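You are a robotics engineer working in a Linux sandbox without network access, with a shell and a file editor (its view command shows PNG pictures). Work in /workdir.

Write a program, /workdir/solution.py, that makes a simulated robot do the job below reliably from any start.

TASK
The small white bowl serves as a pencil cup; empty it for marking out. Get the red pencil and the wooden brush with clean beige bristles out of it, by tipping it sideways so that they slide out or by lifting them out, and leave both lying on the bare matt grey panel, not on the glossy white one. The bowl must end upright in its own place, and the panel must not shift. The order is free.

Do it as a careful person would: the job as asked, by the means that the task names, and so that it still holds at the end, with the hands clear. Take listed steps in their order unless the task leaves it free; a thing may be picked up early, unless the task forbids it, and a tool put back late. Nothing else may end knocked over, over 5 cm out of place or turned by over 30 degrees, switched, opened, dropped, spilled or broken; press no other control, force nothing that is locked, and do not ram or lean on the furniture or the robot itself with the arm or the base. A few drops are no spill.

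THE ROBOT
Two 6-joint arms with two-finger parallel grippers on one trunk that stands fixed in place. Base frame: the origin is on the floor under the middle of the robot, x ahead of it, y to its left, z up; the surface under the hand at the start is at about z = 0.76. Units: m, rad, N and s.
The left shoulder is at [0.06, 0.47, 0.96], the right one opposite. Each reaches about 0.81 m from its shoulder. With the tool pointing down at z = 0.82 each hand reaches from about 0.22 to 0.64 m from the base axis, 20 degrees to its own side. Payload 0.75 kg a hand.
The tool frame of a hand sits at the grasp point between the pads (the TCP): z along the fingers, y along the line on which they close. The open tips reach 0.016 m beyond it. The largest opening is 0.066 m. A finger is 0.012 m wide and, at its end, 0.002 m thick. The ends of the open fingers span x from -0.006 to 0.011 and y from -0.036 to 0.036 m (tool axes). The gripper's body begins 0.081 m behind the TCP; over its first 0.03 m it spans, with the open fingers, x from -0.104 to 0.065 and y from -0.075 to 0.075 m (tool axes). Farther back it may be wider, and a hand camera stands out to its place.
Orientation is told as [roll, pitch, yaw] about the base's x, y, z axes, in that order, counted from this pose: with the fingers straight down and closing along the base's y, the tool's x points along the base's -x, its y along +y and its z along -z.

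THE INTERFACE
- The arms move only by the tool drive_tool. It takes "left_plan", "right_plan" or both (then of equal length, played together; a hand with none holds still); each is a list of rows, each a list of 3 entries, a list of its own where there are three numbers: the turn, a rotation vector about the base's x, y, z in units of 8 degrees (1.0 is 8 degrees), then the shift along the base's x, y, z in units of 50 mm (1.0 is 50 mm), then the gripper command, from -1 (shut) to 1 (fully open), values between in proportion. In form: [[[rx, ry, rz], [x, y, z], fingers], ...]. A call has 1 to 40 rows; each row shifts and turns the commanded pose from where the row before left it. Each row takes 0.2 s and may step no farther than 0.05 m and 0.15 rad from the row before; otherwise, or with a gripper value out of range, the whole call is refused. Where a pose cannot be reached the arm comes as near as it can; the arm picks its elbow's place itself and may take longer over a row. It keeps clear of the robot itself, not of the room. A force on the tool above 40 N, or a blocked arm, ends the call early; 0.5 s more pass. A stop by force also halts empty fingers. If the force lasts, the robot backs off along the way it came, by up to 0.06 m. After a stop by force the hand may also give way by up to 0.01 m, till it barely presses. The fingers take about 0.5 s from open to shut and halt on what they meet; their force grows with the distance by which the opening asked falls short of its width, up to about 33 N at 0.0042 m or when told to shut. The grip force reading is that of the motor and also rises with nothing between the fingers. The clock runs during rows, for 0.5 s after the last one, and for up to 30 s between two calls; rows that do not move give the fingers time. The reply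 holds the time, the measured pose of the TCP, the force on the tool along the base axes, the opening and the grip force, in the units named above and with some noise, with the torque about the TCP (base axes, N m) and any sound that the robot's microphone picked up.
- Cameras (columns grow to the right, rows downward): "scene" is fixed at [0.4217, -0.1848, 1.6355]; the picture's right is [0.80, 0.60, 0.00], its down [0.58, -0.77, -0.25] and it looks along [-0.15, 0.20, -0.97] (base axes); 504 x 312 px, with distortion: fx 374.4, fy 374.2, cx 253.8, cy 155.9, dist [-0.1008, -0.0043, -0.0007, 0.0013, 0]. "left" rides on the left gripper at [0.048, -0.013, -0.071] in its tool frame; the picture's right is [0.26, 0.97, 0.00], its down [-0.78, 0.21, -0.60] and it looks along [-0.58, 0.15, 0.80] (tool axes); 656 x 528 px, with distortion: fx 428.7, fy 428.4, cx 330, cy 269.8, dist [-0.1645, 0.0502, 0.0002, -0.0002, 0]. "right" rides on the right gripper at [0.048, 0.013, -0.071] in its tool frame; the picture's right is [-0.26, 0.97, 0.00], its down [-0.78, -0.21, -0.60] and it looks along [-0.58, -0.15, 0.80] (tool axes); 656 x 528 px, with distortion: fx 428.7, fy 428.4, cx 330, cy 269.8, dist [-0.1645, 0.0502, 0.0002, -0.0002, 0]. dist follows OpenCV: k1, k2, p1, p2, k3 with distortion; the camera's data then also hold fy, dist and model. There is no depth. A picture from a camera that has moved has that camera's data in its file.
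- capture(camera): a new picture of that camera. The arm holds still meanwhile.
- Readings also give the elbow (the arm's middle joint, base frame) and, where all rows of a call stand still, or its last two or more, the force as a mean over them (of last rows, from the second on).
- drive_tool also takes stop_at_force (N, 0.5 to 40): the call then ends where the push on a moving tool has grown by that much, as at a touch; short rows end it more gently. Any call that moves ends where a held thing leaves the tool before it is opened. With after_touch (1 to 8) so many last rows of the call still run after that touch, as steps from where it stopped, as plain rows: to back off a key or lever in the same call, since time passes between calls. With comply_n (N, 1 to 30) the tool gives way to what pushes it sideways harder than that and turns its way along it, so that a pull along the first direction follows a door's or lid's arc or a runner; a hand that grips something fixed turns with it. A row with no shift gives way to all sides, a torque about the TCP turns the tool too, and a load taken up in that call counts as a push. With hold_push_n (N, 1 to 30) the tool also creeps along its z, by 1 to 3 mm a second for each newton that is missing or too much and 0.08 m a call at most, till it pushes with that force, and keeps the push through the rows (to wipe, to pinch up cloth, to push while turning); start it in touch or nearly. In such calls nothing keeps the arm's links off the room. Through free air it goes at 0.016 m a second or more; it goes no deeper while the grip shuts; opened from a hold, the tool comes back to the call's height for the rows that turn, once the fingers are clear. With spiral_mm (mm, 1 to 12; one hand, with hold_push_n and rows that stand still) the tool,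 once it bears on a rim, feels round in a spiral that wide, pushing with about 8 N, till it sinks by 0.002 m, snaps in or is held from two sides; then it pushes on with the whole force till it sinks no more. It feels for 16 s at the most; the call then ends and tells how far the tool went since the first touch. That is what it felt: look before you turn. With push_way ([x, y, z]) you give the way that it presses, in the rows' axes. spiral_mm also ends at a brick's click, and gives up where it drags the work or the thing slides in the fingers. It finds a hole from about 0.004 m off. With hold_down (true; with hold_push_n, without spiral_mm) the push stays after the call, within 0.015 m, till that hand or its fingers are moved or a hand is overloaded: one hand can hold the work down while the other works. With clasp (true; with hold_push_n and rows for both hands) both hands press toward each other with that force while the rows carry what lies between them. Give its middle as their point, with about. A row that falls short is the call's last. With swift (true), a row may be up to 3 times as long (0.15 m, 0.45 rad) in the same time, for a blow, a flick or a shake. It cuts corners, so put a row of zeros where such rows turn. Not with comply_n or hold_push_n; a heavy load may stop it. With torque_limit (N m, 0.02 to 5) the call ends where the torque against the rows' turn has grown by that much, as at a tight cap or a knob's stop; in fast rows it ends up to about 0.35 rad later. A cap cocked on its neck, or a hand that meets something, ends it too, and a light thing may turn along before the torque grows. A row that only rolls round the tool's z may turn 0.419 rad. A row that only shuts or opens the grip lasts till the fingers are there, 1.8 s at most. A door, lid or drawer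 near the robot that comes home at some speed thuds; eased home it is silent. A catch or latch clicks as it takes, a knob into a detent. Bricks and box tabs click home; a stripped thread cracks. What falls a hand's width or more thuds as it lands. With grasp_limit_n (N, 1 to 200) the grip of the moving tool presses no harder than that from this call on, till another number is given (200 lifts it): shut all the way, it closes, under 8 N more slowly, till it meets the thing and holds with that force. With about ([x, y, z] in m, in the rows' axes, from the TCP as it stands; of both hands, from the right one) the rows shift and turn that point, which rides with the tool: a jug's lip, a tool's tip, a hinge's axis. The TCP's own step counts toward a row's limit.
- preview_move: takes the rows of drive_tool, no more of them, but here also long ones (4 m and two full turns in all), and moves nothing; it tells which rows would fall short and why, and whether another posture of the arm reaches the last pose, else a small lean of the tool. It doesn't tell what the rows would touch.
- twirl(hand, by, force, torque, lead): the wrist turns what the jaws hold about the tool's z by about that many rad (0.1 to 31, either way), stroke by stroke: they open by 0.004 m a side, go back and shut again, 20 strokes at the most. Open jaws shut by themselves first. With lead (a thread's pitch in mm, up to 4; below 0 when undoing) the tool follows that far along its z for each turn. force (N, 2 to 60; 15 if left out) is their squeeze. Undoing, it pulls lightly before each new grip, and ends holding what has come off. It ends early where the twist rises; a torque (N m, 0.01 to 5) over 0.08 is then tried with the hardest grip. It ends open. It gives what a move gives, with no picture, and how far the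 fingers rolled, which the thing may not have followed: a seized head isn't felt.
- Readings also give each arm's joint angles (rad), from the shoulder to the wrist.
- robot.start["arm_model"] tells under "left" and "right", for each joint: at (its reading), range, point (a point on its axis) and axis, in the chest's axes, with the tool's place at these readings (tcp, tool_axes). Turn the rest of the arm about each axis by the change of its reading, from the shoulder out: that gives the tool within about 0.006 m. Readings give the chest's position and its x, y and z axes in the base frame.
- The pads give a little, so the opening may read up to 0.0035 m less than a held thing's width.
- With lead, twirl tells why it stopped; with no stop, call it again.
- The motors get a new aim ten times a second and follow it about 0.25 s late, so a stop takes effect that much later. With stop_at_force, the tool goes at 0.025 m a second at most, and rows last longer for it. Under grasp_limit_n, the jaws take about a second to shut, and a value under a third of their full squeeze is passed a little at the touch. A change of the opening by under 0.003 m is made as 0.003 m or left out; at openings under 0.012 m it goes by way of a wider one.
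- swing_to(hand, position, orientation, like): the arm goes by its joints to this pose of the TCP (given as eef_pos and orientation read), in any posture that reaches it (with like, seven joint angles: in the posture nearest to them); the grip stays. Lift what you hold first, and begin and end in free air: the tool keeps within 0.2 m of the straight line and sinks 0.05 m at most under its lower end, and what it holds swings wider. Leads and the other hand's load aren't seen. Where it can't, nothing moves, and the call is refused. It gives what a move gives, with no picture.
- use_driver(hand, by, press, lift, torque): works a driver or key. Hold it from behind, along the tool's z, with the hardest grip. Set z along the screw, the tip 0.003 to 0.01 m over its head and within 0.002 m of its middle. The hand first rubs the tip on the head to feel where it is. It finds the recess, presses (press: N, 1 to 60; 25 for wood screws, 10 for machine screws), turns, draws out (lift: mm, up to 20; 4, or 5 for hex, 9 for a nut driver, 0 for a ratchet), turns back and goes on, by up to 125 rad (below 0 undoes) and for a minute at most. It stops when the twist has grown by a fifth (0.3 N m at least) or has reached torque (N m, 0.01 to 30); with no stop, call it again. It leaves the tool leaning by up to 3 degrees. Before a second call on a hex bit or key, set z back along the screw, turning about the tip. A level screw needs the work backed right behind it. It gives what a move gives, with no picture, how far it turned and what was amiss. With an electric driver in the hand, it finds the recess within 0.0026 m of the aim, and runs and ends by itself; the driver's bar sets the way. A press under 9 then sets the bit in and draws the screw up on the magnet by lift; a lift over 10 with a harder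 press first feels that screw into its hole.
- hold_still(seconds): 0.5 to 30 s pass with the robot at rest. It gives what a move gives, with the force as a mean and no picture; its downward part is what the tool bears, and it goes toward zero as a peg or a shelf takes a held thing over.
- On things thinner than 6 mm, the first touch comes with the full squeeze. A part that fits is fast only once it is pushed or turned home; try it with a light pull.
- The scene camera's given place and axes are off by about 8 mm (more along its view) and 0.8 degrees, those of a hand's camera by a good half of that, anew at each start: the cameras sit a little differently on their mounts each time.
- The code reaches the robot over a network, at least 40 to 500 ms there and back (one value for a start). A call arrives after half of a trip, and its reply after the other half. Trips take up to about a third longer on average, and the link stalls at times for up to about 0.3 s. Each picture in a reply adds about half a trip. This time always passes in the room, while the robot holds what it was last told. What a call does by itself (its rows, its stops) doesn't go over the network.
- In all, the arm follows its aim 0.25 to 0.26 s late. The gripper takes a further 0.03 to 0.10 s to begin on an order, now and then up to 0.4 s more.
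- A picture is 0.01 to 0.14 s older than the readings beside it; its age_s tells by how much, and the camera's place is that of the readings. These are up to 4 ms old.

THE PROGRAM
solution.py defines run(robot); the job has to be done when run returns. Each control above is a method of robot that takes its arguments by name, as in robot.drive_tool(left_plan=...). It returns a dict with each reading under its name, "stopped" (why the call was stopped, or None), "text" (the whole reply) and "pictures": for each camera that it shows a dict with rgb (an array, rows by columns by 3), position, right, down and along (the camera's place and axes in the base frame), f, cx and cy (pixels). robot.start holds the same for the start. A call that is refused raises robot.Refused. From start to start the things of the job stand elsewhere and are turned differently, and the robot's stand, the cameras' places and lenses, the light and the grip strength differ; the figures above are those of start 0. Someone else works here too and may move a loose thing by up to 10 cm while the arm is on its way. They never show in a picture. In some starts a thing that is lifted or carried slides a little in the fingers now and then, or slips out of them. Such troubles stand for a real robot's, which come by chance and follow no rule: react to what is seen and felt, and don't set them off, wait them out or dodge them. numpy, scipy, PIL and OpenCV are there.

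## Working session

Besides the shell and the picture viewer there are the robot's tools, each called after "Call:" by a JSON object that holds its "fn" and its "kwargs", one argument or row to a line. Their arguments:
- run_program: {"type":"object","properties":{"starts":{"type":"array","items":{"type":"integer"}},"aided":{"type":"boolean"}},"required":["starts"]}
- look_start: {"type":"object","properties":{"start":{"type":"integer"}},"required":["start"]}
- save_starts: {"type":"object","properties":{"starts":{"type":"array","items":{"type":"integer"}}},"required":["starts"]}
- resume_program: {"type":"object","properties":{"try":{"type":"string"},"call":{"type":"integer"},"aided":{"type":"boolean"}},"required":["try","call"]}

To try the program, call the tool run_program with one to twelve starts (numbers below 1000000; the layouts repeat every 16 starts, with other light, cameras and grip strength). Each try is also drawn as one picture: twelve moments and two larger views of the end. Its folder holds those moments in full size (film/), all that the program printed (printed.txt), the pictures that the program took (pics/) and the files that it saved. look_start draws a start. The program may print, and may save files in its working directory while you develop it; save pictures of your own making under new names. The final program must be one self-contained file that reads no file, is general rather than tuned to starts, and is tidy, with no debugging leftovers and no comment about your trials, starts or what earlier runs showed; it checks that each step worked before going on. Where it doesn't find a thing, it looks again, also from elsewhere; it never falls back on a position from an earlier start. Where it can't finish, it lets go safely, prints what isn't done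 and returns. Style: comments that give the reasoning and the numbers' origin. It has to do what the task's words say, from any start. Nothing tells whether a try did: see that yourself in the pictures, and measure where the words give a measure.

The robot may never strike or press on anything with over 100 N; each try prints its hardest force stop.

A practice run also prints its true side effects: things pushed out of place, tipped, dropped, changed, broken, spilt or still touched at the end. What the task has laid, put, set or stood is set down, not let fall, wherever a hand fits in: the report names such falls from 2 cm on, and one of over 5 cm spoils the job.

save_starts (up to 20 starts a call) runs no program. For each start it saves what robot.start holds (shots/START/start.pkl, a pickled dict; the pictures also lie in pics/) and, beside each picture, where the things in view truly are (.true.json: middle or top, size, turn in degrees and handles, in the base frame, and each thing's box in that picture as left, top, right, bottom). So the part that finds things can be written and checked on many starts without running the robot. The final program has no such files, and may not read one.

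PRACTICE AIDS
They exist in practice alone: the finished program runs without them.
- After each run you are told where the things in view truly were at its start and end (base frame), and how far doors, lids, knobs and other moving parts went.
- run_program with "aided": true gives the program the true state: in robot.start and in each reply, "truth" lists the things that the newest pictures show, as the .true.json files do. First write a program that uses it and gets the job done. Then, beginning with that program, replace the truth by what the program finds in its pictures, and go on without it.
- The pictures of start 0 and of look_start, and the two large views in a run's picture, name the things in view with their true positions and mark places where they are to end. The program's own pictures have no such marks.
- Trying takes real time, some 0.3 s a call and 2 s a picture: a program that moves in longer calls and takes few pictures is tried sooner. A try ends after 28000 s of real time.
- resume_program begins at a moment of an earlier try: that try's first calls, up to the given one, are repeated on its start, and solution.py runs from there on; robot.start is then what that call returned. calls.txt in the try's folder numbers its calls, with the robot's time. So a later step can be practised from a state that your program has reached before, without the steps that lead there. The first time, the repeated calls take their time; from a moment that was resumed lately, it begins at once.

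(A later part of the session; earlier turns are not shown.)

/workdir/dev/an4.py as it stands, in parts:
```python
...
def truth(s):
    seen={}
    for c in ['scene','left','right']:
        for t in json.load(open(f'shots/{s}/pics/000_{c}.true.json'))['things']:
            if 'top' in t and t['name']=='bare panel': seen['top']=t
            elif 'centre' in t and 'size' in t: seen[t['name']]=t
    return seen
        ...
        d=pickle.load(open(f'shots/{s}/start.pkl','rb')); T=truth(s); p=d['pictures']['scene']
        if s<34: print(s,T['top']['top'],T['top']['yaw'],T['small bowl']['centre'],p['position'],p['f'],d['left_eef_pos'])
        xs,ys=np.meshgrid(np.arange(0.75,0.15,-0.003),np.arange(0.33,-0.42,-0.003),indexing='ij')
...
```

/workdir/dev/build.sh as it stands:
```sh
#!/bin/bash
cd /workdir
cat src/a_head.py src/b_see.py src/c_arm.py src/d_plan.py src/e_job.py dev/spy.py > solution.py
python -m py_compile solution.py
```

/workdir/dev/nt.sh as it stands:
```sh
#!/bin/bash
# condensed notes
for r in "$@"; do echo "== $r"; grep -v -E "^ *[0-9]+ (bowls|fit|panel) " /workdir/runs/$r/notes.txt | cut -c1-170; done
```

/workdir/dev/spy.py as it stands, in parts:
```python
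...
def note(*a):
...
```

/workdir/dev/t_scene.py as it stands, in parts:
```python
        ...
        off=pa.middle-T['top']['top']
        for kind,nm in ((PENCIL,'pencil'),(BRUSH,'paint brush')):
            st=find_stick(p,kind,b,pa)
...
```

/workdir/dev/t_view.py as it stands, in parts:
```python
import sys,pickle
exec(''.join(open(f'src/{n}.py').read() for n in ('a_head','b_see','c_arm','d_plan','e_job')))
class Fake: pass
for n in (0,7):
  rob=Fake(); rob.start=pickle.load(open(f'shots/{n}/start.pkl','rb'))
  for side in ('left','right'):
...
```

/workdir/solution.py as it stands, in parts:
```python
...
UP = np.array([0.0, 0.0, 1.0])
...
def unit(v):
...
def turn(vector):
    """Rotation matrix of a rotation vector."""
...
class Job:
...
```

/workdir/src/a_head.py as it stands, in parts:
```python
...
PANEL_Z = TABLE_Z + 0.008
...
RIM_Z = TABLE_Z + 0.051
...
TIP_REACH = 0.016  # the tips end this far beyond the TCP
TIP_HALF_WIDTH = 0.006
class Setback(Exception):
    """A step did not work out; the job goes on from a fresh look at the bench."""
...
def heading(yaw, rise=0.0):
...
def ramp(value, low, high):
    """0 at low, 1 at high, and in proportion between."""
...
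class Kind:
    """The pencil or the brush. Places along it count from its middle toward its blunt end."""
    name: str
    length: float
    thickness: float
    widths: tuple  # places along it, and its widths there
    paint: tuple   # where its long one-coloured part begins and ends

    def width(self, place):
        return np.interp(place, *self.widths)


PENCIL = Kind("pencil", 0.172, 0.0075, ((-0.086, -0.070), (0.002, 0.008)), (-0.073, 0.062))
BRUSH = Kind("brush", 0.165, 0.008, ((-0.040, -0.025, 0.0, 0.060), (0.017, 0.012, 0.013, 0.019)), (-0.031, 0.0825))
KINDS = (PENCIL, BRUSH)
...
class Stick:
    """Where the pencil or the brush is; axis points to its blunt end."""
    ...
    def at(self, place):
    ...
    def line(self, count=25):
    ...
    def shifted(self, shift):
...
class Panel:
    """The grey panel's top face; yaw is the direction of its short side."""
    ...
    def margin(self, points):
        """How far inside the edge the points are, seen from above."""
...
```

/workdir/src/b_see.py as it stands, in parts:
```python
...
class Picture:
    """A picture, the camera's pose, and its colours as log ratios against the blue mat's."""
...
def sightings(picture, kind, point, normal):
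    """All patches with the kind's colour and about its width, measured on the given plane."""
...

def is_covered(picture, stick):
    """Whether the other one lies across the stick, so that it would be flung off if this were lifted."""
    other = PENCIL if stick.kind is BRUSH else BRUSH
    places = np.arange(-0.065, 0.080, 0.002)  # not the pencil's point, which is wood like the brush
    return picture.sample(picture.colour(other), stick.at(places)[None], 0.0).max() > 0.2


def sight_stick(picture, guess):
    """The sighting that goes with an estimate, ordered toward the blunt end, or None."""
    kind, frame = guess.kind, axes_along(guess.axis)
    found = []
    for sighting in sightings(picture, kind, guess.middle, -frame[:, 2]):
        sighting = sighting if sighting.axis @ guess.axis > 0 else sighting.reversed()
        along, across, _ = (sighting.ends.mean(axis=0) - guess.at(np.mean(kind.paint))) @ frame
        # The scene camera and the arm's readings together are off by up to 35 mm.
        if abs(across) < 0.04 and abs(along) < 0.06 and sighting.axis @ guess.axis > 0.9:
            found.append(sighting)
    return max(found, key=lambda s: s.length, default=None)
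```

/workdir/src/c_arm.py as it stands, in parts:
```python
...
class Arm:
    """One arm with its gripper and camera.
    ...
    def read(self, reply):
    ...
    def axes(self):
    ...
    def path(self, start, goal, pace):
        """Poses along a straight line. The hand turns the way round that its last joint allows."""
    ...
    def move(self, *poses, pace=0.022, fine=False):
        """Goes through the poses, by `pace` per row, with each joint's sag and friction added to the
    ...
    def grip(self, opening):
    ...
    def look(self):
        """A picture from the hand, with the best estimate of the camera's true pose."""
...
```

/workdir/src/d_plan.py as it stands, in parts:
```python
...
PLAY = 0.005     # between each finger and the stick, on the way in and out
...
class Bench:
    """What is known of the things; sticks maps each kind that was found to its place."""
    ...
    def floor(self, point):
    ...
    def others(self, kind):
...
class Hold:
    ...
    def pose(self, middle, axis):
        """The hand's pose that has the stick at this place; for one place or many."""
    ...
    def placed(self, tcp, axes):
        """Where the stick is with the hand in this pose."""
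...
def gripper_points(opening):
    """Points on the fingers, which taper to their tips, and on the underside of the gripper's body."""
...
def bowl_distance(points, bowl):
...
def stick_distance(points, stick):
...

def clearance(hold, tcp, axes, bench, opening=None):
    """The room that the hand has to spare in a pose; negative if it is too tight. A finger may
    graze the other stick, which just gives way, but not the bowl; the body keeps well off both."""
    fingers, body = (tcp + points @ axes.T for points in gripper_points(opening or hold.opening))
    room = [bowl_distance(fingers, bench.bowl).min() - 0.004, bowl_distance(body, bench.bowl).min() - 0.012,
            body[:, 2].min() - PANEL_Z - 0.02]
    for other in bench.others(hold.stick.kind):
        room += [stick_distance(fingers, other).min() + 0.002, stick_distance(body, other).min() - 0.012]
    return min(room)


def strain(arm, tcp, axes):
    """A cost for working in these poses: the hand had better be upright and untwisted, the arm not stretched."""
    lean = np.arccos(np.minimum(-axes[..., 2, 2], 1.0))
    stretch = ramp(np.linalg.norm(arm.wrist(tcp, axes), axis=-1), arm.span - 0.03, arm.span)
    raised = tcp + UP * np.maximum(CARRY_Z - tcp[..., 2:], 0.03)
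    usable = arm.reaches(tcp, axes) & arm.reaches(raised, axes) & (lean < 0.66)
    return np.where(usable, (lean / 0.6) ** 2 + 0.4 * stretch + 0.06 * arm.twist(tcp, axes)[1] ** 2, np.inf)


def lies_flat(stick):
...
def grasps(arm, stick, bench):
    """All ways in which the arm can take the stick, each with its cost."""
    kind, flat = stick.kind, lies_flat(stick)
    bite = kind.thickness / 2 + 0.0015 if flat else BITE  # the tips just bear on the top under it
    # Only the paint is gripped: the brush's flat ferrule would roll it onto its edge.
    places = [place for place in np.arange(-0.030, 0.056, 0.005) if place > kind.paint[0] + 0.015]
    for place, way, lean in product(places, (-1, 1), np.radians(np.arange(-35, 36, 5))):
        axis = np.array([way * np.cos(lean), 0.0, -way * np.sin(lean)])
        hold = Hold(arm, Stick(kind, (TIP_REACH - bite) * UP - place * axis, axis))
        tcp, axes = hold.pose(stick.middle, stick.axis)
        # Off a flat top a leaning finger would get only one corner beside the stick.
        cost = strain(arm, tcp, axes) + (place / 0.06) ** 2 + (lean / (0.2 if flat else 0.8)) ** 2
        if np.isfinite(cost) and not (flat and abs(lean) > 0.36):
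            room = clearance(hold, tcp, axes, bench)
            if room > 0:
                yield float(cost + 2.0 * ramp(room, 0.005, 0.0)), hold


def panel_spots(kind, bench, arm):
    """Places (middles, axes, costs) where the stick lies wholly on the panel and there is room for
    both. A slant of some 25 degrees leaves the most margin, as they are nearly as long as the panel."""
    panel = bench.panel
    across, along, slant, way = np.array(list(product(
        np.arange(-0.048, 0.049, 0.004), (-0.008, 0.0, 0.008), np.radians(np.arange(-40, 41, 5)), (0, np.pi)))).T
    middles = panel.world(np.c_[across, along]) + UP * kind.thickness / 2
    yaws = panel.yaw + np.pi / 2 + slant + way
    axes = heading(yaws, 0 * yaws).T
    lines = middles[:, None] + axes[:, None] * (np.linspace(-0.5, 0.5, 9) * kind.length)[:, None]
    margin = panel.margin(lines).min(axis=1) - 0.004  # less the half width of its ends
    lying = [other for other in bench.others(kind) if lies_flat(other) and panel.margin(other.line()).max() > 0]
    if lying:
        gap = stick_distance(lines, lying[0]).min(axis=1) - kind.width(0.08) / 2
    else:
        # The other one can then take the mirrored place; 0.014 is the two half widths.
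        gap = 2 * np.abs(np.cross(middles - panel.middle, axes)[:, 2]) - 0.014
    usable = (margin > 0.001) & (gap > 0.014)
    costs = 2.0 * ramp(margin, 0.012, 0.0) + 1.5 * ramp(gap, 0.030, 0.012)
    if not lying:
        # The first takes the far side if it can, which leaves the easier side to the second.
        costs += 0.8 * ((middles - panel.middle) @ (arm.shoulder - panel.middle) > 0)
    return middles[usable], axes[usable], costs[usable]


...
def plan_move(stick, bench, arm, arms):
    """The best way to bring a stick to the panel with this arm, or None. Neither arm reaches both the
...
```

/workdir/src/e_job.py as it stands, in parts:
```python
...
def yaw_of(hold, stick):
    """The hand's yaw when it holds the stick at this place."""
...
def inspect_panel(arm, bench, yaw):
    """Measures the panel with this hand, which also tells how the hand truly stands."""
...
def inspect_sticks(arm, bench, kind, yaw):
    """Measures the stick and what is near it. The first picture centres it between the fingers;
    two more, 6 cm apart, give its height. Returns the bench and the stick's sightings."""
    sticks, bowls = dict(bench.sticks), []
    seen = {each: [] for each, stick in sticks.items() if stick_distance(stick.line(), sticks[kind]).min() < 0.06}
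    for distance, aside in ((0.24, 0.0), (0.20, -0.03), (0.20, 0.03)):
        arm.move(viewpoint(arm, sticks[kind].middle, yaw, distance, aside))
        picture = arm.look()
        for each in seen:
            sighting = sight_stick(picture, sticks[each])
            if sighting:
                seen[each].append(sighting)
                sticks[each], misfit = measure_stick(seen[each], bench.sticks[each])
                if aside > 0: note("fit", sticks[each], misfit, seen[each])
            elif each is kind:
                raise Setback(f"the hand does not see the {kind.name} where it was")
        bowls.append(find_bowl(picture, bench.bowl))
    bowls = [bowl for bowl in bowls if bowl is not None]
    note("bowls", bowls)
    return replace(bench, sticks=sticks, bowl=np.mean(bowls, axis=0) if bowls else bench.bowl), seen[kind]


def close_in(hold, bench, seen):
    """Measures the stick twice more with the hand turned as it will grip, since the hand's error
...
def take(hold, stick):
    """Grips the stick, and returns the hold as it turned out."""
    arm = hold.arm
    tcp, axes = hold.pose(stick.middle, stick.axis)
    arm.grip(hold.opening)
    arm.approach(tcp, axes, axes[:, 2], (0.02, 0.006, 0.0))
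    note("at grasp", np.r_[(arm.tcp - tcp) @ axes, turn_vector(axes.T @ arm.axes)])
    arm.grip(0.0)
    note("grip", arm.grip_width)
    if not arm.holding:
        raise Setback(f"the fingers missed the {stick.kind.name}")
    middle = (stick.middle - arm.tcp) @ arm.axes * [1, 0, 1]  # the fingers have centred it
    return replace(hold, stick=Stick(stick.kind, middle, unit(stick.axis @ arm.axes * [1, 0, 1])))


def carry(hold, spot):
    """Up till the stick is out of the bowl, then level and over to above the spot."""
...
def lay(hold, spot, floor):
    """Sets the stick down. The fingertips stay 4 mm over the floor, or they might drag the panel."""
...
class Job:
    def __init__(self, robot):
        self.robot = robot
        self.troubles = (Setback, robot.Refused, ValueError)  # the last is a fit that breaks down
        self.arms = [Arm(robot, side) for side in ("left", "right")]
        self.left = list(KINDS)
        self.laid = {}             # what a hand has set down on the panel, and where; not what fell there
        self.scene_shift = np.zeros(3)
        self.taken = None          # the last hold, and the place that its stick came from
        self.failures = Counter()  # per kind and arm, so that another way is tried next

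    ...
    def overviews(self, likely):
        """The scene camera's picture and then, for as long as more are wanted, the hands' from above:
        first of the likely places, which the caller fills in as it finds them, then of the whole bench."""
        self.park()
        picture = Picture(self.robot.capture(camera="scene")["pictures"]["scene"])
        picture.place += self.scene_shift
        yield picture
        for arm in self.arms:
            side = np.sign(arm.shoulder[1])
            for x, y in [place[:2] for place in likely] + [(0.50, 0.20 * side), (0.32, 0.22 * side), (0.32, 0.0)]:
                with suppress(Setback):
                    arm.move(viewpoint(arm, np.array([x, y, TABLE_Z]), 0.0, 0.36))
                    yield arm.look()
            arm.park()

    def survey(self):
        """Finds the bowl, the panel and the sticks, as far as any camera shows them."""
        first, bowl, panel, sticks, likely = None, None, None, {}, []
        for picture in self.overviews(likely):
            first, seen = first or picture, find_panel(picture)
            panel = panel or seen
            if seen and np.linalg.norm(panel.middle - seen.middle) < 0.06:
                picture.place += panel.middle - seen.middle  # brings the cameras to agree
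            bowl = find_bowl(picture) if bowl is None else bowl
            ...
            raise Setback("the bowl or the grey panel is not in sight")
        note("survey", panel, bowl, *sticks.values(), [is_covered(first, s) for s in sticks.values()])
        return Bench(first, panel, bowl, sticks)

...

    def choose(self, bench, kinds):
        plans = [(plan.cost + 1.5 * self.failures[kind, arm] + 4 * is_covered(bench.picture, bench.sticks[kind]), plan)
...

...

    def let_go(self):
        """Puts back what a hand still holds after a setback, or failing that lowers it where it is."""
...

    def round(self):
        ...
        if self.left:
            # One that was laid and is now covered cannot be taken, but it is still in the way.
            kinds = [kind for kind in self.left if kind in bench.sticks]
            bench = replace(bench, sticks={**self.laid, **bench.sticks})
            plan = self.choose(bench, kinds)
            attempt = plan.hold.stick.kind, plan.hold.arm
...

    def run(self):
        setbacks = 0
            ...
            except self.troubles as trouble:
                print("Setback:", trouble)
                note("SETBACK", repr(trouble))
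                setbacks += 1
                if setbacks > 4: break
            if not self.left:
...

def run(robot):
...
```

```bash
cd /workdir && python - <<'E'
p='src/b_see.py'; s=open(p).read()
i=s.index("def is_covered"); j=s.index("def sight_stick")
s=s[:i]+s[j:]
open(p,'w').write(s)

p='src/a_head.py'; s=open(p).read()
s=s.replace('''    thickness: float
    widths''','''    thickness: float
    gripped: float  # the most that shut fingers read on it; the pads give a little
    widths''')
s=s.replace('Kind("pencil", 0.172, 0.0075, (','Kind("pencil", 0.172, 0.0075, 0.007, (').replace('Kind("brush", 0.165, 0.008, (','Kind("brush", 0.165, 0.008, 0.015, (')
open(p,'w').write(s)

p='src/d_plan.py'; s=open(p).read()
i=s.index("def clearance"); j=s.index("def strain")
s=s[:i]+'''def clearance(hold, tcp, axes, bench, opening=None, wedging=False):
    """The room that the hand has to spare in a pose; negative if it is too tight. When it is
    wedging, a finger may push the other stick aside, which just gives way, but never the bowl."""
    fingers, body = (tcp + points @ axes.T for points in gripper_points(opening or hold.opening))
    room = [bowl_distance(fingers, bench.bowl).min() - 0.004, bowl_distance(body, bench.bowl).min() - 0.012,
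            body[:, 2].min() - PANEL_Z - 0.02]
    for other in bench.others(hold.stick.kind):
        room += [stick_distance(body, other).min() - 0.012] + [stick_distance(fingers, other).min()] * (not wedging)
    return min(room)


def gap_beside(hold, tcp, axes, other):
    """The gap between the two sticks where a finger passes, and the side (the tool's y) that it is on."""
    places = np.linspace(-0.5, 0.5, 60) * other.kind.length
    x, y, z = ((other.at(places) - tcp) @ axes).T
    gaps = np.abs(y) - other.kind.width(places) / 2 - (hold.opening / 2 - PLAY)
    gaps[(np.abs(x) > TIP_HALF_WIDTH + 0.008) | (z > TIP_REACH + other.kind.thickness)] = np.inf
    return gaps.min(), np.sign(y[gaps.argmin()])


def lies_under(stick, other):
    apart = other.line(50)[:, None] - stick.line(50)
    return ((np.linalg.norm(apart[..., :2], axis=-1) < 0.008) & (apart[..., 2] > 0.004)).any()


'''+s[j:]
old=s[s.index("        if np.isfinite(cost) and not (flat"):s.index("def panel_spots")]
new='''        if not np.isfinite(cost) or (flat and abs(lean) > 0.36):
            continue
        gap, side = min((gap_beside(hold, tcp, axes, other) for other in others), default=(np.inf, 0))
        # Where the two lie close, as after a slip, the fingertip aims at the middle of the gap.
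        hold = replace(hold, stick=hold.stick.shifted([0.0, side * np.clip(PLAY + 0.001 - gap / 2, 0, PLAY + 0.001), 0.0]))
        room = clearance(hold, *hold.pose(stick.middle, stick.axis), bench, wedging=True)
        if room > 0 and gap > -0.005:
            yield float(cost + 2.0 * ramp(room, 0.005, 0.0) + 5.0 * ramp(gap, 0.011, -0.005) + 4.0 * covered), hold


'''
s=s.replace(old,new)
s=s.replace('''    kind, flat = stick.kind, lies_flat(stick)
''','''    kind, flat, others = stick.kind, lies_flat(stick), bench.others(stick.kind)
    covered = any(lies_under(stick, other) for other in others)  # lifting it would fling the other off
''')
open(p,'w').write(s)

p='src/e_job.py'; s=open(p).read()
s=s.replace("Returns the bench and the stick's sightings.","Returns the bench and each stick's sightings.")
s=s.replace("else bench.bowl), seen[kind]","else bench.bowl), seen")
s=s.replace(", [is_covered(first, s) for s in sticks.values()]","")
s=s.replace('''    middle = (stick.middle - arm.tcp)''','''    if arm.grip_width > stick.kind.gripped + 0.003:
        arm.grip(arm.grip_width + PLAY)
        raise Setback(f"the fingers caught more than the {stick.kind.name}")
    middle = (stick.middle - arm.tcp)''')
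i=s.index("    def choose"); j=s.index("    def let_go")
s=s[:i]+'''    def choose(self, bench, kinds, arms):
        """The best next move. It counts as a failure from now on, till it has been carried out."""
        plans = [(plan.cost + 1.2 * self.failures[kind, arm], plan) for kind, arm in product(kinds, arms)
                 if (plan := plan_move(bench.sticks[kind], bench, arm, self.arms))]
        if not plans:
            raise Setback("what is left is out of sight, out of reach or has no room for the fingers")
        plan = min(plans, key=lambda pair: pair[0])[1]
        self.attempt = plan.hold.stick.kind, plan.hold.arm
        note("plan", plan)
        return plan

    def move_one(self, survey, kinds):
        """Plans a move from the survey, plans it anew from the hand's own measurements, and makes it."""
        plan = self.choose(survey, kinds, self.arms)
        kind, arm = self.attempt
        bench = inspect_panel(arm, survey, yaw_of(plan.hold, plan.spot))
        # Later plans profit from what the hand tells of the scene camera's error, which is under 4 cm.
        self.scene_shift = np.clip(self.scene_shift + bench.panel.middle - survey.panel.middle, -0.04, 0.04)
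        bench, seen = inspect_sticks(arm, bench, kind, yaw_of(plan.hold, bench.sticks[kind]))
        plan = self.choose(bench, [each for each in kinds if len(seen.get(each, ())) == len(seen[kind])], [arm])
        kind = plan.hold.stick.kind
        stick = close_in(plan.hold, bench, seen[kind])
        self.laid.pop(kind, None)
        hold = take(plan.hold, stick)
        self.taken = hold, stick
        carry(hold, plan.spot)
        arm.look(); note("hover", hold.placed(arm.tcp, arm.axes))
        lay(hold, plan.spot, bench.floor(plan.spot.middle))
        if plan.final:
            self.laid[kind] = plan.spot

'''+s[j:]
s=s.replace('''"""The best next move. It counts as a failure from now on, till it has been carried out."""''','''"""The best next move of one of these kinds with one of these arms."""''')
i=s.index("            # One that was laid and is now"); j=s.index("    def run(self)")
s=s[:i]+'''            # One that was laid and is now covered cannot be taken, but it is still in the way.
            self.move_one(replace(bench, sticks={**self.laid, **bench.sticks}), [kind for kind in self.left if kind in bench.sticks])

'''+s[j:]
s=s.replace('''                print("Setback:", trouble)
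''','''                print("Setback:", trouble)
                self.failures[self.attempt] += 1
''')
s=s.replace('''        self.failures = Counter()  #''','''        self.attempt = None        # the kind and the arm of the last plan
        self.failures = Counter()  #''')
s=s.replace("setbacks > 4","setbacks > 6")
open(p,'w').write(s)
E
dev/build.sh; cat > dev/t_plan.py <<'E'
import sys,json,pickle,time,glob; sys.path.insert(0,'dev')
exec(''.join(open(f'src/{n}.py').read() for n in ('a_head','b_see','c_arm','d_plan')))
from an4 import truth
np.set_printoptions(precision=2,suppress=True,linewidth=200)
class Fake: pass
rng=np.random.default_rng(0); close=float(sys.argv[1])
for n in range(16):
    rob=Fake(); rob.start=pickle.load(open(f'shots/{n}/start.pkl','rb')); T=truth(n)
    arms=[Arm(rob,s) for s in ('left','right')]
    sc=Picture(rob.start['pictures']['scene']); sc.warm[sc.hidden]=0; sc.yellow[sc.hidden]=0; sc.light[sc.hidden]=0; sc.hidden[:]=False
    pan=Panel(np.array(T['top']['top']),np.radians(T['bare panel']['yaw'])); bowl=np.r_[T['small bowl']['centre'][:2],RIM_Z]
    sticks={k:Stick(k,np.array(T[m]['centre']),heading(np.radians(T[m]['yaw']+180),0.345)) for k,m in ((PENCIL,'pencil'),(BRUSH,'paint brush'))}
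    sticks[BRUSH]=sticks[BRUSH].shifted([-close,0,0])
    b=Bench(sc,pan,bowl,sticks); o=f'{n:2d}'
    for i in range(4):
        t0=time.time()
        ps=[p for p in (plan_move(s,b,a,arms) for s in b.sticks.values() for a in arms if pan.margin(s.middle)<0) if p]
        if not ps: break
        p=min(ps,key=lambda p:p.cost); h=p.hold; st=b.sticks[h.stick.kind]
        g=h.pose(st.middle,st.axis); q=h.pose(p.spot.middle,p.spot.axis)
        o+=f" | {st.kind.name[:3]} {h.arm.side[0]} {'panel' if p.final else 'mat'} c={p.cost:.1f} s={-h.stick.middle@h.stick.axis*1e3:.0f} y{h.stick.middle[1]*1e3:.0f} ln {np.degrees(np.arccos(-g[1][2,2])):.0f}/{np.degrees(np.arccos(-q[1][2,2])):.0f} m{pan.margin(p.spot.line()).min()*1e3:.0f} {time.time()-t0:.0f}s"
        b=replace(b,sticks={**b.sticks,st.kind:p.spot})
    print(o)
E
python dev/t_plan.py 0 & python dev/t_plan.py 0.013 > /tmp/o2; wait; cat /tmp/o2
```

```text
 0 | bru l panel c=2.4 s=48 y0 ln 0/20 m16 1s | pen l mat c=2.9 s=-14 y0 ln 15/5 m-127 1s | pen r panel c=0.3 s=0 y0 ln 0/0 m15 1s
 1 | pen r panel c=0.8 s=-15 y0 ln 20/0 m15 1s | bru r panel c=0.9 s=-16 y0 ln 25/5 m18 0s
 2 | pen r panel c=1.6 s=-16 y0 ln 30/10 m15 1s | bru l mat c=4.2 s=43 y0 ln 5/25 m-115 0s | bru r panel c=0.0 s=0 y0 ln 0/0 m18 1s
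 3 | pen r panel c=0.9 s=-15 y0 ln 20/0 m15 1s | bru r panel c=0.9 s=-16 y0 ln 25/5 m18 0s
 4 | bru l panel c=2.3 s=49 y0 ln 10/30 m16 1s | pen l panel c=2.6 s=54 y0 ln 10/30 m15 1s
 5 | bru l panel c=2.0 s=53 y0 ln 5/25 m16 1s | pen l panel c=1.5 s=43 y0 ln 0/20 m14 1s
 6 | pen r panel c=1.6 s=-21 y0 ln 30/10 m15 1s | bru l mat c=4.1 s=-9 y0 ln 10/10 m-205 1s | bru r panel c=0.3 s=-15 y0 ln 0/0 m18 1s
 7 | bru l panel c=1.2 s=43 y0 ln 0/20 m18 1s | pen l panel c=1.0 s=42 y0 ln 5/15 m15 0s
 8 | bru l panel c=1.2 s=42 y0 ln 5/15 m16 1s | pen l panel c=1.0 s=41 y0 ln 10/10 m18 1s
 9 | bru l panel c=0.7 s=41 y0 ln 10/10 m18 1s | pen l panel c=0.8 s=-13 y0 ln 5/15 m15 0s
10 | pen r panel c=1.6 s=-21 y0 ln 30/10 m15 1s | bru l panel c=2.8 s=59 y0 ln 10/30 m14 0s
11 | pen r panel c=0.8 s=-15 y0 ln 20/0 m15 1s | bru r panel c=0.9 s=-16 y0 ln 25/5 m18 0s
12 | bru l panel c=1.3 s=43 y0 ln 0/20 m18 1s | pen l panel c=1.1 s=42 y0 ln 5/15 m15 0s
13 | pen r panel c=0.9 s=-15 y0 ln 20/nan m15 1s | bru r panel c=0.9 s=-16 y0 ln 25/5 m18 0s
14 | pen r panel c=0.9 s=-15 y0 ln 20/nan m15 1s | bru r panel c=0.9 s=-16 y0 ln 25/5 m18 0s
15 | bru l panel c=1.7 s=43 y0 ln 5/25 m16 1s | pen l panel c=1.9 s=43 y0 ln 5/25 m15 1s
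 0 | bru l panel c=5.5 s=43 y-6 ln 0/20 m16 1s | pen l mat c=2.9 s=-14 y0 ln 15/5 m-127 1s | pen r panel c=0.3 s=0 y0 ln 0/0 m15 1s
 1 | bru r panel c=4.0 s=-10 y6 ln 20/0 m18 1s | pen r panel c=0.8 s=-15 y0 ln 20/0 m15 1s
 2 | bru r panel c=4.9 s=-12 y6 ln 35/15 m18 1s | pen r panel c=1.6 s=-16 y0 ln 30/10 m15 1s
 3 | bru r panel c=4.0 s=-10 y6 ln 20/0 m18 1s | pen r panel c=0.9 s=-15 y0 ln 20/0 m15 1s
 4 | pen l panel c=5.5 s=49 y5 ln 10/30 m15 1s | bru l panel c=2.3 s=49 y0 ln 10/30 m16 0s
 5 | bru l panel c=5.2 s=43 y-6 ln 0/20 m18 1s | pen l panel c=2.3 s=58 y0 ln 5/25 m15 1s
 6 | bru r panel c=4.9 s=-12 y6 ln 35/15 m18 1s | pen r panel c=1.6 s=-21 y0 ln 30/10 m15 1s
 7 | pen l panel c=4.4 s=43 y5 ln 0/20 m15 1s | bru l panel c=0.8 s=42 y0 ln 5/15 m18 0s
 8 | pen l panel c=4.4 s=43 y5 ln 0/20 m15 1s | bru l panel c=0.7 s=-8 y0 ln 5/15 m16 0s
 9 | pen l panel c=3.9 s=41 y5 ln 10/10 m15 1s | bru l panel c=0.5 s=-8 y0 ln 5/15 m16 0s
10 | bru r panel c=5.0 s=-12 y6 ln 35/15 m18 1s | pen r panel c=1.6 s=-21 y0 ln 30/10 m15 1s
11 | bru r panel c=4.0 s=-10 y6 ln 20/0 m18 1s | pen r panel c=0.8 s=-15 y0 ln 20/0 m15 1s
12 | pen l panel c=4.5 s=43 y5 ln 0/20 m15 1s | bru l panel c=0.9 s=42 y0 ln 5/15 m18 0s
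13 | bru r panel c=4.0 s=-10 y6 ln 20/nan m18 1s | pen r panel c=0.9 s=-15 y0 ln 20/nan m15 1s
14 | bru r panel c=4.0 s=-10 y6 ln 20/nan m18 1s | pen r panel c=0.9 s=-15 y0 ln 20/nan m15 1s
15 | pen l panel c=4.8 s=43 y5 ln 5/25 m15 1s | bru l panel c=1.6 s=43 y0 ln 5/25 m16 0s/workdir/dev/t_plan.py:21: RuntimeWarning: invalid value encountered in arccos
  o+=f" | {st.kind.name[:3]} {h.arm.side[0]} {'panel' if p.final else 'mat'} c={p.cost:.1f} s={-h.stick.middle@h.stick.axis*1e3:.0f} y{h.stick.middle[1]*1e3:.0f} ln {np.degrees(np.arccos(-g[1][2,2])):.0f}/{np.degrees(np.arccos(-q[1][2,2])):.0f} m{pan.margin(p.spot.line()).min()*1e3:.0f} {time.time()-t0:.0f}s"
/workdir/dev/t_plan.py:21: RuntimeWarning: invalid value encountered in arccos
  o+=f" | {st.kind.name[:3]} {h.arm.side[0]} {'panel' if p.final else 'mat'} c={p.cost:.1f} s={-h.stick.middle@h.stick.axis*1e3:.0f} y{h.stick.middle[1]*1e3:.0f} ln {np.degrees(np.arccos(-g[1][2,2])):.0f}/{np.degrees(np.arccos(-q[1][2,2])):.0f} m{pan.margin(p.spot.line()).min()*1e3:.0f} {time.time()-t0:.0f}s"
```

```bash
cd /workdir && cat > dev/fault.py <<'E'

# ======================= development only: own faults, to exercise the recovery
MODES = "@MODES@"
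_state = dict(n=0, job=None, bench=None)
_init, _carry, _close = Job.__init__, carry, close_in
def _job_init(self, robot):
    _init(self, robot); _state['job'] = self
    _state['rng'] = np.random.default_rng(int(abs(robot.start['left_eef_pos'][0]) * 1e4) + @SEED@)
    _state['mode'] = _state['rng'].choice(list(MODES)); note('MODE', _state['mode'])
Job.__init__ = _job_init
def close_in(hold, bench, seen):
    _state['bench'] = bench
    return _close(hold, bench, seen)
def carry(hold, spot):
    _state['n'] += 1; job, rng, mode, arm, bench = _state['job'], _state['rng'], _state['mode'], hold.arm, _state['bench']
    stick = hold.placed(arm.tcp, arm.axes); others = bench.others(stick.kind)
    if mode == 'A' and _state['n'] == 1:
        _carry(hold, spot)
        d = (others[0].middle - stick.middle) * [1, 0, 0]; gap = rng.uniform(0.011, 0.014)
        job.taken = hold, job.taken[1].shifted(d - gap * unit(d))
        raise Setback('fault A')
    if mode == 'B' and _state['n'] == 1:
        share = rng.uniform(0.0, 0.8)
        axis = unit(stick.axis * [1, 1, 0] * (1 - share) + share * spot.axis + 1e-3)
        _carry(hold, Stick(stick.kind, stick.middle + share * (spot.middle - stick.middle), axis))
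        arm.grip(0.025); arm.grip(0.0); raise Setback(f'fault B {share:.2f}')
    if mode == 'C' and job.laid and 'done' not in _state:
        _state['done'] = 1
        _carry(hold, Stick(stick.kind, spot.middle + rng.uniform(0.6, 1.1) * (others[0].middle - spot.middle), turn(UP * rng.uniform(-0.35, 0.35)) @ spot.axis))
        arm.grip(0.025); arm.grip(0.0); raise Setback('fault C')
    return _carry(hold, spot)
E
cat > dev/fbuild.sh <<'E'
#!/bin/bash
cd /workdir; dev/build.sh; sed "s/@MODES@/$1/; s/@SEED@/${2:-0}/" dev/fault.py >> solution.py; python -m py_compile solution.py
E
chmod +x dev/fbuild.sh; dev/fbuild.sh A
```

```text
(no output)
```

Call:
{"fn": "run_program", "kwargs": {
  "starts": [1,4,6,9],
  "aided": true
}}

```text
start 1: the program ran to its end; ended at 142 s after 95 calls; force stops 0; side effects: none; picture: runs/012_start1/film.png
truly, at the start (base frame, m): pencil middle [0.435, 0.049, 0.81], turned -90.0 degrees; bare panel top [0.393, -0.197, 0.768], turned 155.0 degrees; paint brush middle [0.46, 0.049, 0.809], turned -93.0 degrees; bare panel middle [0.393, -0.197, 0.764], turned 157.0 degrees; small bowl middle [0.45, 0.01, 0.786], turned -90.0 degrees; unpainted slat middle [0.58, 0.25, 0.764], turned -89.0 degrees; unpainted slat middle [0.586, 0.298, 0.764], turned -90.0 degrees; painted board middle [0.655, -0.164, 0.764], turned -91.0 degrees; unpainted slat middle [0.58, 0.346, 0.764], turned -87.0 degrees; red-streaked slat middle [0.682, -0.172, 0.772], turned -92.0 degrees; pink-and-green slat middle [0.682, -0.139, 0.772], turned -90.0 degrees; blue-dabbed slat middle [0.681, -0.205, 0.772], turned -91.0 degrees; red-tipped slat middle [0.677, -0.232, 0.772], turned -92.0 degrees; red-blotched slat middle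 [0.682, -0.109, 0.772], turned -88.0 degrees; unpainted slat middle [0.586, 0.394, 0.764], turned -90.0 degrees; paper sheet middle [0.65, -0.35, 0.76], its own corners [[0.501, -0.245, 0.76], [0.501, -0.455, 0.761], [0.798, -0.455, 0.761], [0.798, -0.245, 0.76]], 100% lying open
truly, at the end (base frame, m): pencil middle [0.411, -0.203, 0.772], turned -133.0 degrees; bare panel top [0.393, -0.197, 0.768], turned 155.0 degrees; paint brush middle [0.357, -0.179, 0.772], turned -128.0 degrees; glue brush middle [0.54, -0.513, 0.764], turned 38.0 degrees; veined round pebble middle [0.491, -0.64, 0.767], turned 66.0 degrees; chipped pebble middle [0.506, -0.64, 0.768], turned 111.0 degrees; small veined angular pebble middle [0.515, -0.63, 0.767], turned 22.0 degrees; round pebble middle [0.5, -0.656, 0.769], turned -29.0 degrees; unpainted slat middle [0.58, 0.442, 0.764], turned -91.0 degrees; large angular pebble middle [0.529, -0.641, 0.771], turned -136.0 degrees; unpainted slat middle [0.586, 0.394, 0.764], turned -90.0 degrees; veined angular pebble middle [0.518, -0.664, 0.767], turned 40.0 degrees; bare panel middle [0.393, -0.197, 0.764], turned 157.0 degrees; unpainted slat middle [0.58, 0.346, 0.764], turned -87.0 degrees; long pebble middle [0.552, -0.63, 0.767], turned 14.0 degrees; angular pebble middle [0.546, -0.65, 0.768], turned 112.0 degrees
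Setback: fault A
The pencil and the brush lie on the grey panel.

start 4: the program ran to its end; ended at 194 s after 95 calls; force stops 0; side effects: none; picture: runs/012_start4/film.png
truly, at the start (base frame, m): pencil middle [0.485, 0.199, 0.81], turned -90.0 degrees; bare panel top [0.437, -0.152, 0.768], turned -147.0 degrees; paint brush middle [0.51, 0.199, 0.809], turned -93.0 degrees; bare panel middle [0.437, -0.152, 0.764], turned -145.0 degrees; small bowl middle [0.5, 0.16, 0.786], turned -90.0 degrees; unpainted slat middle [0.63, 0.4, 0.764], turned -89.0 degrees; painted board middle [0.705, -0.014, 0.764], turned -91.0 degrees; red-tipped slat middle [0.727, -0.082, 0.772], turned -92.0 degrees; paper sheet middle [0.7, -0.2, 0.76], its own corners [[0.551, -0.095, 0.76], [0.551, -0.305, 0.761], [0.848, -0.305, 0.761], [0.848, -0.095, 0.76]], 100% lying open; unpainted slat middle [0.636, 0.448, 0.764], turned -90.0 degrees; glued panel middle [0.707, -0.193, 0.764], turned -88.0 degrees; blue-dabbed slat middle [0.731, -0.055, 0.772], turned -91.0 degrees; red-streaked slat middle [0.732, -0.022, 0.772], turned -92.0 degrees; glue brush middle [0.59, -0.363, 0.764], turned 38.0 degrees; pink-and-green slat middle [0.732, 0.011, 0.772], turned -90.0 degrees; red-blotched slat middle [0.733, 0.041, 0.772], turned -88.0 degrees
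truly, at the end (base frame, m): pencil middle [0.457, -0.136, 0.772], turned -75.0 degrees; bare panel top [0.437, -0.152, 0.768], turned -147.0 degrees; paint brush middle [0.415, -0.167, 0.772], turned -70.0 degrees; round pebble middle [0.55, -0.506, 0.769], turned -29.0 degrees; small long pebble middle [0.55, -0.478, 0.766], turned -166.0 degrees; speckled round pebble middle [0.549, -0.523, 0.767], turned -142.0 degrees; chipped pebble middle [0.556, -0.49, 0.768], turned 111.0 degrees; small veined round pebble middle [0.549, -0.537, 0.767], turned -80.0 degrees; speckled round pebble middle [0.55, -0.555, 0.767], turned 147.0 degrees; round pebble middle [0.545, -0.574, 0.77], turned 125.0 degrees; small veined angular pebble middle [0.565, -0.48, 0.767], turned 22.0 degrees; speckled long pebble middle [0.562, -0.53, 0.766], turned 34.0 degrees; veined angular pebble middle [0.568, -0.514, 0.767], turned 40.0 degrees; speckled round pebble middle [0.565, -0.544, 0.77], turned -163.0 degrees; speckled round pebble middle [0.547, -0.596, 0.768], turned -159.0 degrees; large angular pebble middle [0.579, -0.491, 0.771], turned -136.0 degrees
Setback: fault A
The pencil and the brush lie on the grey panel.

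start 6: the program ran to its end; ended at 233 s after 117 calls; force stops 0; side effects: none; picture: runs/012_start6/film.png
truly, at the start (base frame, m): pencil middle [0.435, 0.099, 0.81], turned -90.0 degrees; bare panel top [0.362, -0.15, 0.768], turned -98.0 degrees; paint brush middle [0.46, 0.099, 0.809], turned -93.0 degrees; bare panel middle [0.362, -0.15, 0.764], turned -96.0 degrees; small bowl middle [0.45, 0.06, 0.786], turned -90.0 degrees; painted board middle [0.655, -0.114, 0.764], turned -91.0 degrees; red-tipped slat middle [0.677, -0.182, 0.772], turned -92.0 degrees; blue-dabbed slat middle [0.681, -0.155, 0.772], turned -91.0 degrees; paper sheet middle [0.65, -0.3, 0.76], its own corners [[0.501, -0.195, 0.76], [0.501, -0.405, 0.761], [0.798, -0.405, 0.761], [0.798, -0.195, 0.76]], 100% lying open; glued panel middle [0.657, -0.293, 0.764], turned -88.0 degrees; red-streaked slat middle [0.682, -0.122, 0.772], turned -92.0 degrees; pink-and-green slat middle [0.682, -0.089, 0.772], turned -90.0 degrees; red-blotched slat middle [0.682, -0.059, 0.772], turned -88.0 degrees; glue brush middle [0.54, -0.463, 0.764], turned 38.0 degrees; unpainted slat middle [0.58, 0.3, 0.764], turned -89.0 degrees; unpainted slat middle [0.586, 0.348, 0.764], turned -90.0 degrees
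truly, at the end (base frame, m): pencil middle [0.358, -0.125, 0.772], turned -27.0 degrees; bare panel top [0.362, -0.15, 0.768], turned -98.0 degrees; paint brush middle [0.361, -0.169, 0.772], turned 156.0 degrees; veined round pebble middle [0.491, -0.59, 0.767], turned 66.0 degrees; chipped pebble middle [0.506, -0.59, 0.768], turned 111.0 degrees; round pebble middle [0.5, -0.606, 0.769], turned -29.0 degrees; small veined angular pebble middle [0.515, -0.58, 0.767], turned 22.0 degrees; speckled round pebble middle [0.499, -0.623, 0.767], turned -142.0 degrees; glue brush middle [0.54, -0.463, 0.764], turned 38.0 degrees; large angular pebble middle [0.529, -0.591, 0.771], turned -136.0 degrees; small veined round pebble middle [0.499, -0.637, 0.767], turned -80.0 degrees; veined angular pebble middle [0.518, -0.614, 0.767], turned 40.0 degrees; speckled long pebble middle [0.512, -0.629, 0.766], turned 34.0 degrees; speckled round pebble middle [0.5, -0.655, 0.767], turned 147.0 degrees; speckled round pebble middle [0.515, -0.644, 0.77], turned -163.0 degrees; long pebble middle [0.552, -0.58, 0.767], turned 14.0 degrees
Setback: fault A
Setback: the fingers missed the brush
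The pencil and the brush lie on the grey panel.

start 9: the program ran to its end; ended at 134 s after 87 calls; force stops 0; side effects: none; picture: runs/012_start9/film.png
truly, at the start (base frame, m): pencil middle [0.435, 0.149, 0.81], turned -90.0 degrees; bare panel top [0.353, -0.082, 0.768], turned -1.0 degrees; paint brush middle [0.46, 0.149, 0.809], turned -93.0 degrees; bare panel middle [0.353, -0.082, 0.764], turned 1.0 degrees; small bowl middle [0.45, 0.11, 0.786], turned -90.0 degrees; unpainted slat middle [0.58, 0.35, 0.764], turned -89.0 degrees; unpainted slat middle [0.586, 0.398, 0.764], turned -90.0 degrees; unpainted slat middle [0.58, 0.446, 0.764], turned -87.0 degrees; unpainted slat middle [0.586, 0.494, 0.764], turned -90.0 degrees; unpainted slat middle [0.58, 0.542, 0.764], turned -91.0 degrees; lid middle [0.78, 0.25, 0.806], turned -90.0 degrees
truly, at the end (base frame, m): pencil middle [0.382, -0.084, 0.772], turned -67.0 degrees; bare panel top [0.353, -0.082, 0.768], turned -1.0 degrees; paint brush middle [0.32, -0.087, 0.772], turned -69.0 degrees; veined round pebble middle [0.491, -0.54, 0.767], turned 66.0 degrees; small long pebble middle [0.5, -0.528, 0.766], turned -166.0 degrees; round pebble middle [0.5, -0.556, 0.769], turned -29.0 degrees; chipped pebble middle [0.506, -0.54, 0.768], turned 111.0 degrees; small veined angular pebble middle [0.515, -0.53, 0.767], turned 22.0 degrees; speckled round pebble middle [0.499, -0.573, 0.767], turned -142.0 degrees; small veined round pebble middle [0.499, -0.587, 0.767], turned -80.0 degrees; large angular pebble middle [0.529, -0.541, 0.771], turned -136.0 degrees; veined angular pebble middle [0.518, -0.564, 0.767], turned 40.0 degrees; speckled long pebble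 middle [0.512, -0.579, 0.766], turned 34.0 degrees; speckled round pebble middle [0.5, -0.605, 0.767], turned 147.0 degrees; speckled round pebble middle [0.515, -0.594, 0.77], turned -163.0 degrees; round pebble middle [0.495, -0.624, 0.77], turned 125.0 degrees
Setback: the left arm stopped: stopped in row 6 (left hand): the held thing left the tool; the commanded pose is now the measured one
The pencil and the brush lie on the grey panel.
```

```bash
cd /workdir && python dev/ev.py 012 | cut -c1-175; for s in 1 4 6 9; do dev/nt.sh 012_start$s | grep -E "TRUE (pen|pai|sma)|plan|SETB" | awk '$1>25 && $1<70' | cut -c1-110; echo; done
```

```text
012_start1 n=95 pen m12 z772 bru m14 z772 gap50 dpanel 0/0 dbowl 1 | grasp -1/-0/-2 0/-1/-0 0/-0/-1 | w 14.0 5.5 14.4 | rel 3/2/4 -1/0/1 -0/-0/-1 | misfit 1.8
       26 SETBACK Setback('fault A')
012_start4 n=95 pen m11 z772 bru m15 z772 gap43 dpanel 0/0 dbowl 1 | grasp -0/0/0 0/-1/2 0/-1/0 | w 14.5 14.7 6.0 | rel 2/1/1 0/0/2 -0/0/-3 | misfit 3.3
       26 SETBACK Setback('fault A')
012_start6 n=117 pen m7 z772 bru m15 z772 gap34 dpanel 0/0 dbowl 5 | grasp -1/-0/-1 1/0/-1 0/-2/1 2/-0/1 | w 5.4 0.0 6.0 14.7 | rel 2/1/7 -1/-1/1 -0/-1/-0 | misfit 5.5
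       26 SETBACK Setback('fault A')
       56 SETBACK Setback('the fingers missed the brush')
012_start9 n=87 pen m10 z772 bru m11 z772 gap56 dpanel 0/0 dbowl 0 | grasp -1/-2/1 2/1/-1 -0/-0/0 | w 14.7 6.1 13.9 | rel 2/1/0 0/-1/-1 | misfit 3.2
       25 SETBACK Setback('the left arm stopped: stopped in row 6 (left hand): the held thing left the tool; the commanded pose is now the measured
 26 SETBACK Setback('fault A')
 37    TRUE pencil [424.  49. 811.] -84.0 28 [0.778, 0.845]
 37    TRUE paint brush [444.  53. 809.] -84.0 24 [0.772, 0.847]
 37 plan [right c=3.0 final=True s=-25 way=-1 lean=0 -> [pen [ 413.9 -203.8  771.8] yaw 46.0 rise 0.0]]
 39    TRUE small bowl [449.  11. 786.] -88.0 0 [0.76, 0.811]
 45 plan [right c=1.6 final=True s=-25 way=-1 lean=0 -> [pen [ 415.8 -202.1  771.8] yaw 49.3 rise 0.0]]
 57    TRUE pencil [ 413. -203.  871.] -133.0 38 [0.863, 0.879]
 66    TRUE pencil [ 411. -203.  772.] -133.0 36 [0.766, 0.777]
 66 plan [right c=1.0 final=True s=-16 way=-1 lean=5 -> [bru [ 361.1 -179.4  772. ] yaw 51.0 rise 0.0]]

 26 SETBACK Setback('fault A')
 37    TRUE pencil [485. 200. 810.] -83.0 24 [0.774, 0.846]
 37    TRUE paint brush [500. 195. 810.] -87.0 23 [0.778, 0.842]
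 37 plan [left c=4.5 final=True s=54 way=1 lean=-30 -> [pen [ 410.5 -173.2  771.8] yaw 103.0 rise 0.0]]
 39    TRUE small bowl [500. 159. 786.] -90.0 0 [0.76, 0.811]
 45 plan [left c=5.1 final=True s=54 way=1 lean=-30 -> [bru [ 414.4 -170.7  772. ] yaw 109.0 rise 0.0]]
 57    TRUE pencil [485. 199. 810.] -80.0 24 [0.773, 0.847]
 57    TRUE paint brush [ 414. -169.  855.] -71.0 3 [0.847, 0.863]
 66    TRUE paint brush [ 415. -168.  772.] -70.0 0 [0.767, 0.777]
 66 plan [left c=2.7 final=True s=59 way=1 lean=-30 -> [pen [ 457.5 -140.8  771.8] yaw 103.0 rise 0.0]]

 26 SETBACK Setback('fault A')
 37    TRUE pencil [449.  96. 809.] -89.0 50 [0.778, 0.84]
 37    TRUE paint brush [465. 101. 810.] -93.0 23 [0.774, 0.845]
 37 plan [left c=3.5 final=True s=52 way=1 lean=-15 -> [bru [ 360.9 -120.2  772. ] yaw 154.0 rise 0.0]]
 39    TRUE small bowl [455.  60. 786.] -91.0 0 [0.76, 0.811]
 47 plan [left c=4.0 final=True s=43 way=1 lean=-20 -> [bru [ 367.8 -121.   772. ] yaw 153.1 rise 0.0]]
 56 SETBACK Setback('the fingers missed the brush')
 59    TRUE paint brush [466. 100. 810.] -94.0 22 [0.775, 0.845]
 59 plan [left c=3.1 final=True s=48 way=1 lean=-20 -> [pen [ 368.9 -122.2  771.8] yaw 154.0 rise 0.0]]
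 67 plan [left c=3.6 final=True s=48 way=1 lean=-20 -> [pen [ 367.9 -121.2  771.8] yaw 153.1 rise 0.0]]

 29    TRUE paint brush [456. 154. 810.] -95.0 28 [0.767, 0.853]
 29 plan [left c=1.2 final=True s=42 way=1 lean=-15 -> [pen [378.  -82.7 771.8] yaw 113.0 rise 0.0]]
 37 plan [left c=1.2 final=True s=47 way=1 lean=-15 -> [pen [378.3 -84.8 771.8] yaw 106.4 rise 0.0]]
 49    TRUE pencil [378. -86. 866.] -68.0 43 [0.86, 0.873]
 49    TRUE paint brush [456. 154. 809.] -97.0 28 [0.767, 0.852]
 49    TRUE small bowl [450. 110. 786.] -91.0 0 [0.76, 0.811]
 58    TRUE pencil [382. -84. 772.] -67.0 54 [0.766, 0.777]
 58 plan [left c=0.6 final=True s=36 way=1 lean=-10 -> [bru [326.  -85.5 772. ] yaw 113.0 rise 0.0]]
 66 plan [left c=0.7 final=True s=-7 way=1 lean=-20 -> [bru [327.  -81.7 772. ] yaw 106.5 rise 0.0]]
```

```bash
cd /workdir && awk '$1>=37 && $1<=59' runs/012_start6/notes.txt | cut -c1-190; python dev/mont.py 012_start6:43,47,49,51
```

```text
 37    TRUE pencil [449.  96. 809.] -89.0 50 [0.778, 0.84]
 37    TRUE paint brush [465. 101. 810.] -93.0 23 [0.774, 0.845]
 37 survey [panel [ 358. -148.] yaw 84.0] [450.  56. 811.] [pen [443.9  93.9 811.1] yaw 92.2 rise 21.2] [bru [460.3  95.3 810.8] yaw 86.8 rise 21.0]
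 37 plan [left c=3.5 final=True s=52 way=1 lean=-15 -> [bru [ 360.9 -120.2  772. ] yaw 154.0 rise 0.0]]
 39    TRUE small bowl [455.  60. 786.] -91.0 0 [0.76, 0.811]
 41 panel [panel [ 364.4 -148.8] yaw 83.1] [ 0.   0.  -3.2] [ 0.78 -2.62 -0.01]
 47 fit [pen [449.9  90.  804.3] yaw 90.6 rise 15.0] 1.7 <154 w5.9 11> <139 w6.2 11> <141 w6.5 11>
 47 fit [bru [465.6  95.1 809.9] yaw 86.6 rise 19.3] 1.2 <123 w14.9 11> <118 w14.7 10> <121 w15.8 11>
 47 bowls [454.4  53.2 811. ] [460.4  55.2 811. ] [454.4  55.2 811. ]
 47 plan [left c=4.0 final=True s=43 way=1 lean=-20 -> [bru [ 367.8 -121.   772. ] yaw 153.1 rise 0.0]]
 49 close fit [bru [465.7  95.7 810.2] yaw 86.7 rise 19.2] 1.3 <120 w15.4 11> [  0. -25. -75.]
 51 close fit [bru [465.7  96.5 810. ] yaw 86.9 rise 19.5] 1.9 <117 w14.9 10> [  0.   0. -35.]
 55 at grasp [ 1.2  0.4 -0.7] [-0.18 -0.12 -0.2 ]
 56 grip 0.0000
 56 SETBACK Setback('the fingers missed the brush')
 59    TRUE paint brush [466. 100. 810.] -94.0 22 [0.775, 0.845]
 59 survey [panel [ 366. -150.] yaw 84.0] [456.  56. 811.] [pen [449.9  92.9 811.1] yaw 91.5 rise 21.1] [bru [468.2  93.4 810.8] yaw 86.3 rise 21.0]
 59 plan [left c=3.1 final=True s=48 way=1 lean=-20 -> [pen [ 368.9 -122.2  771.8] yaw 154.0 rise 0.0]]
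```

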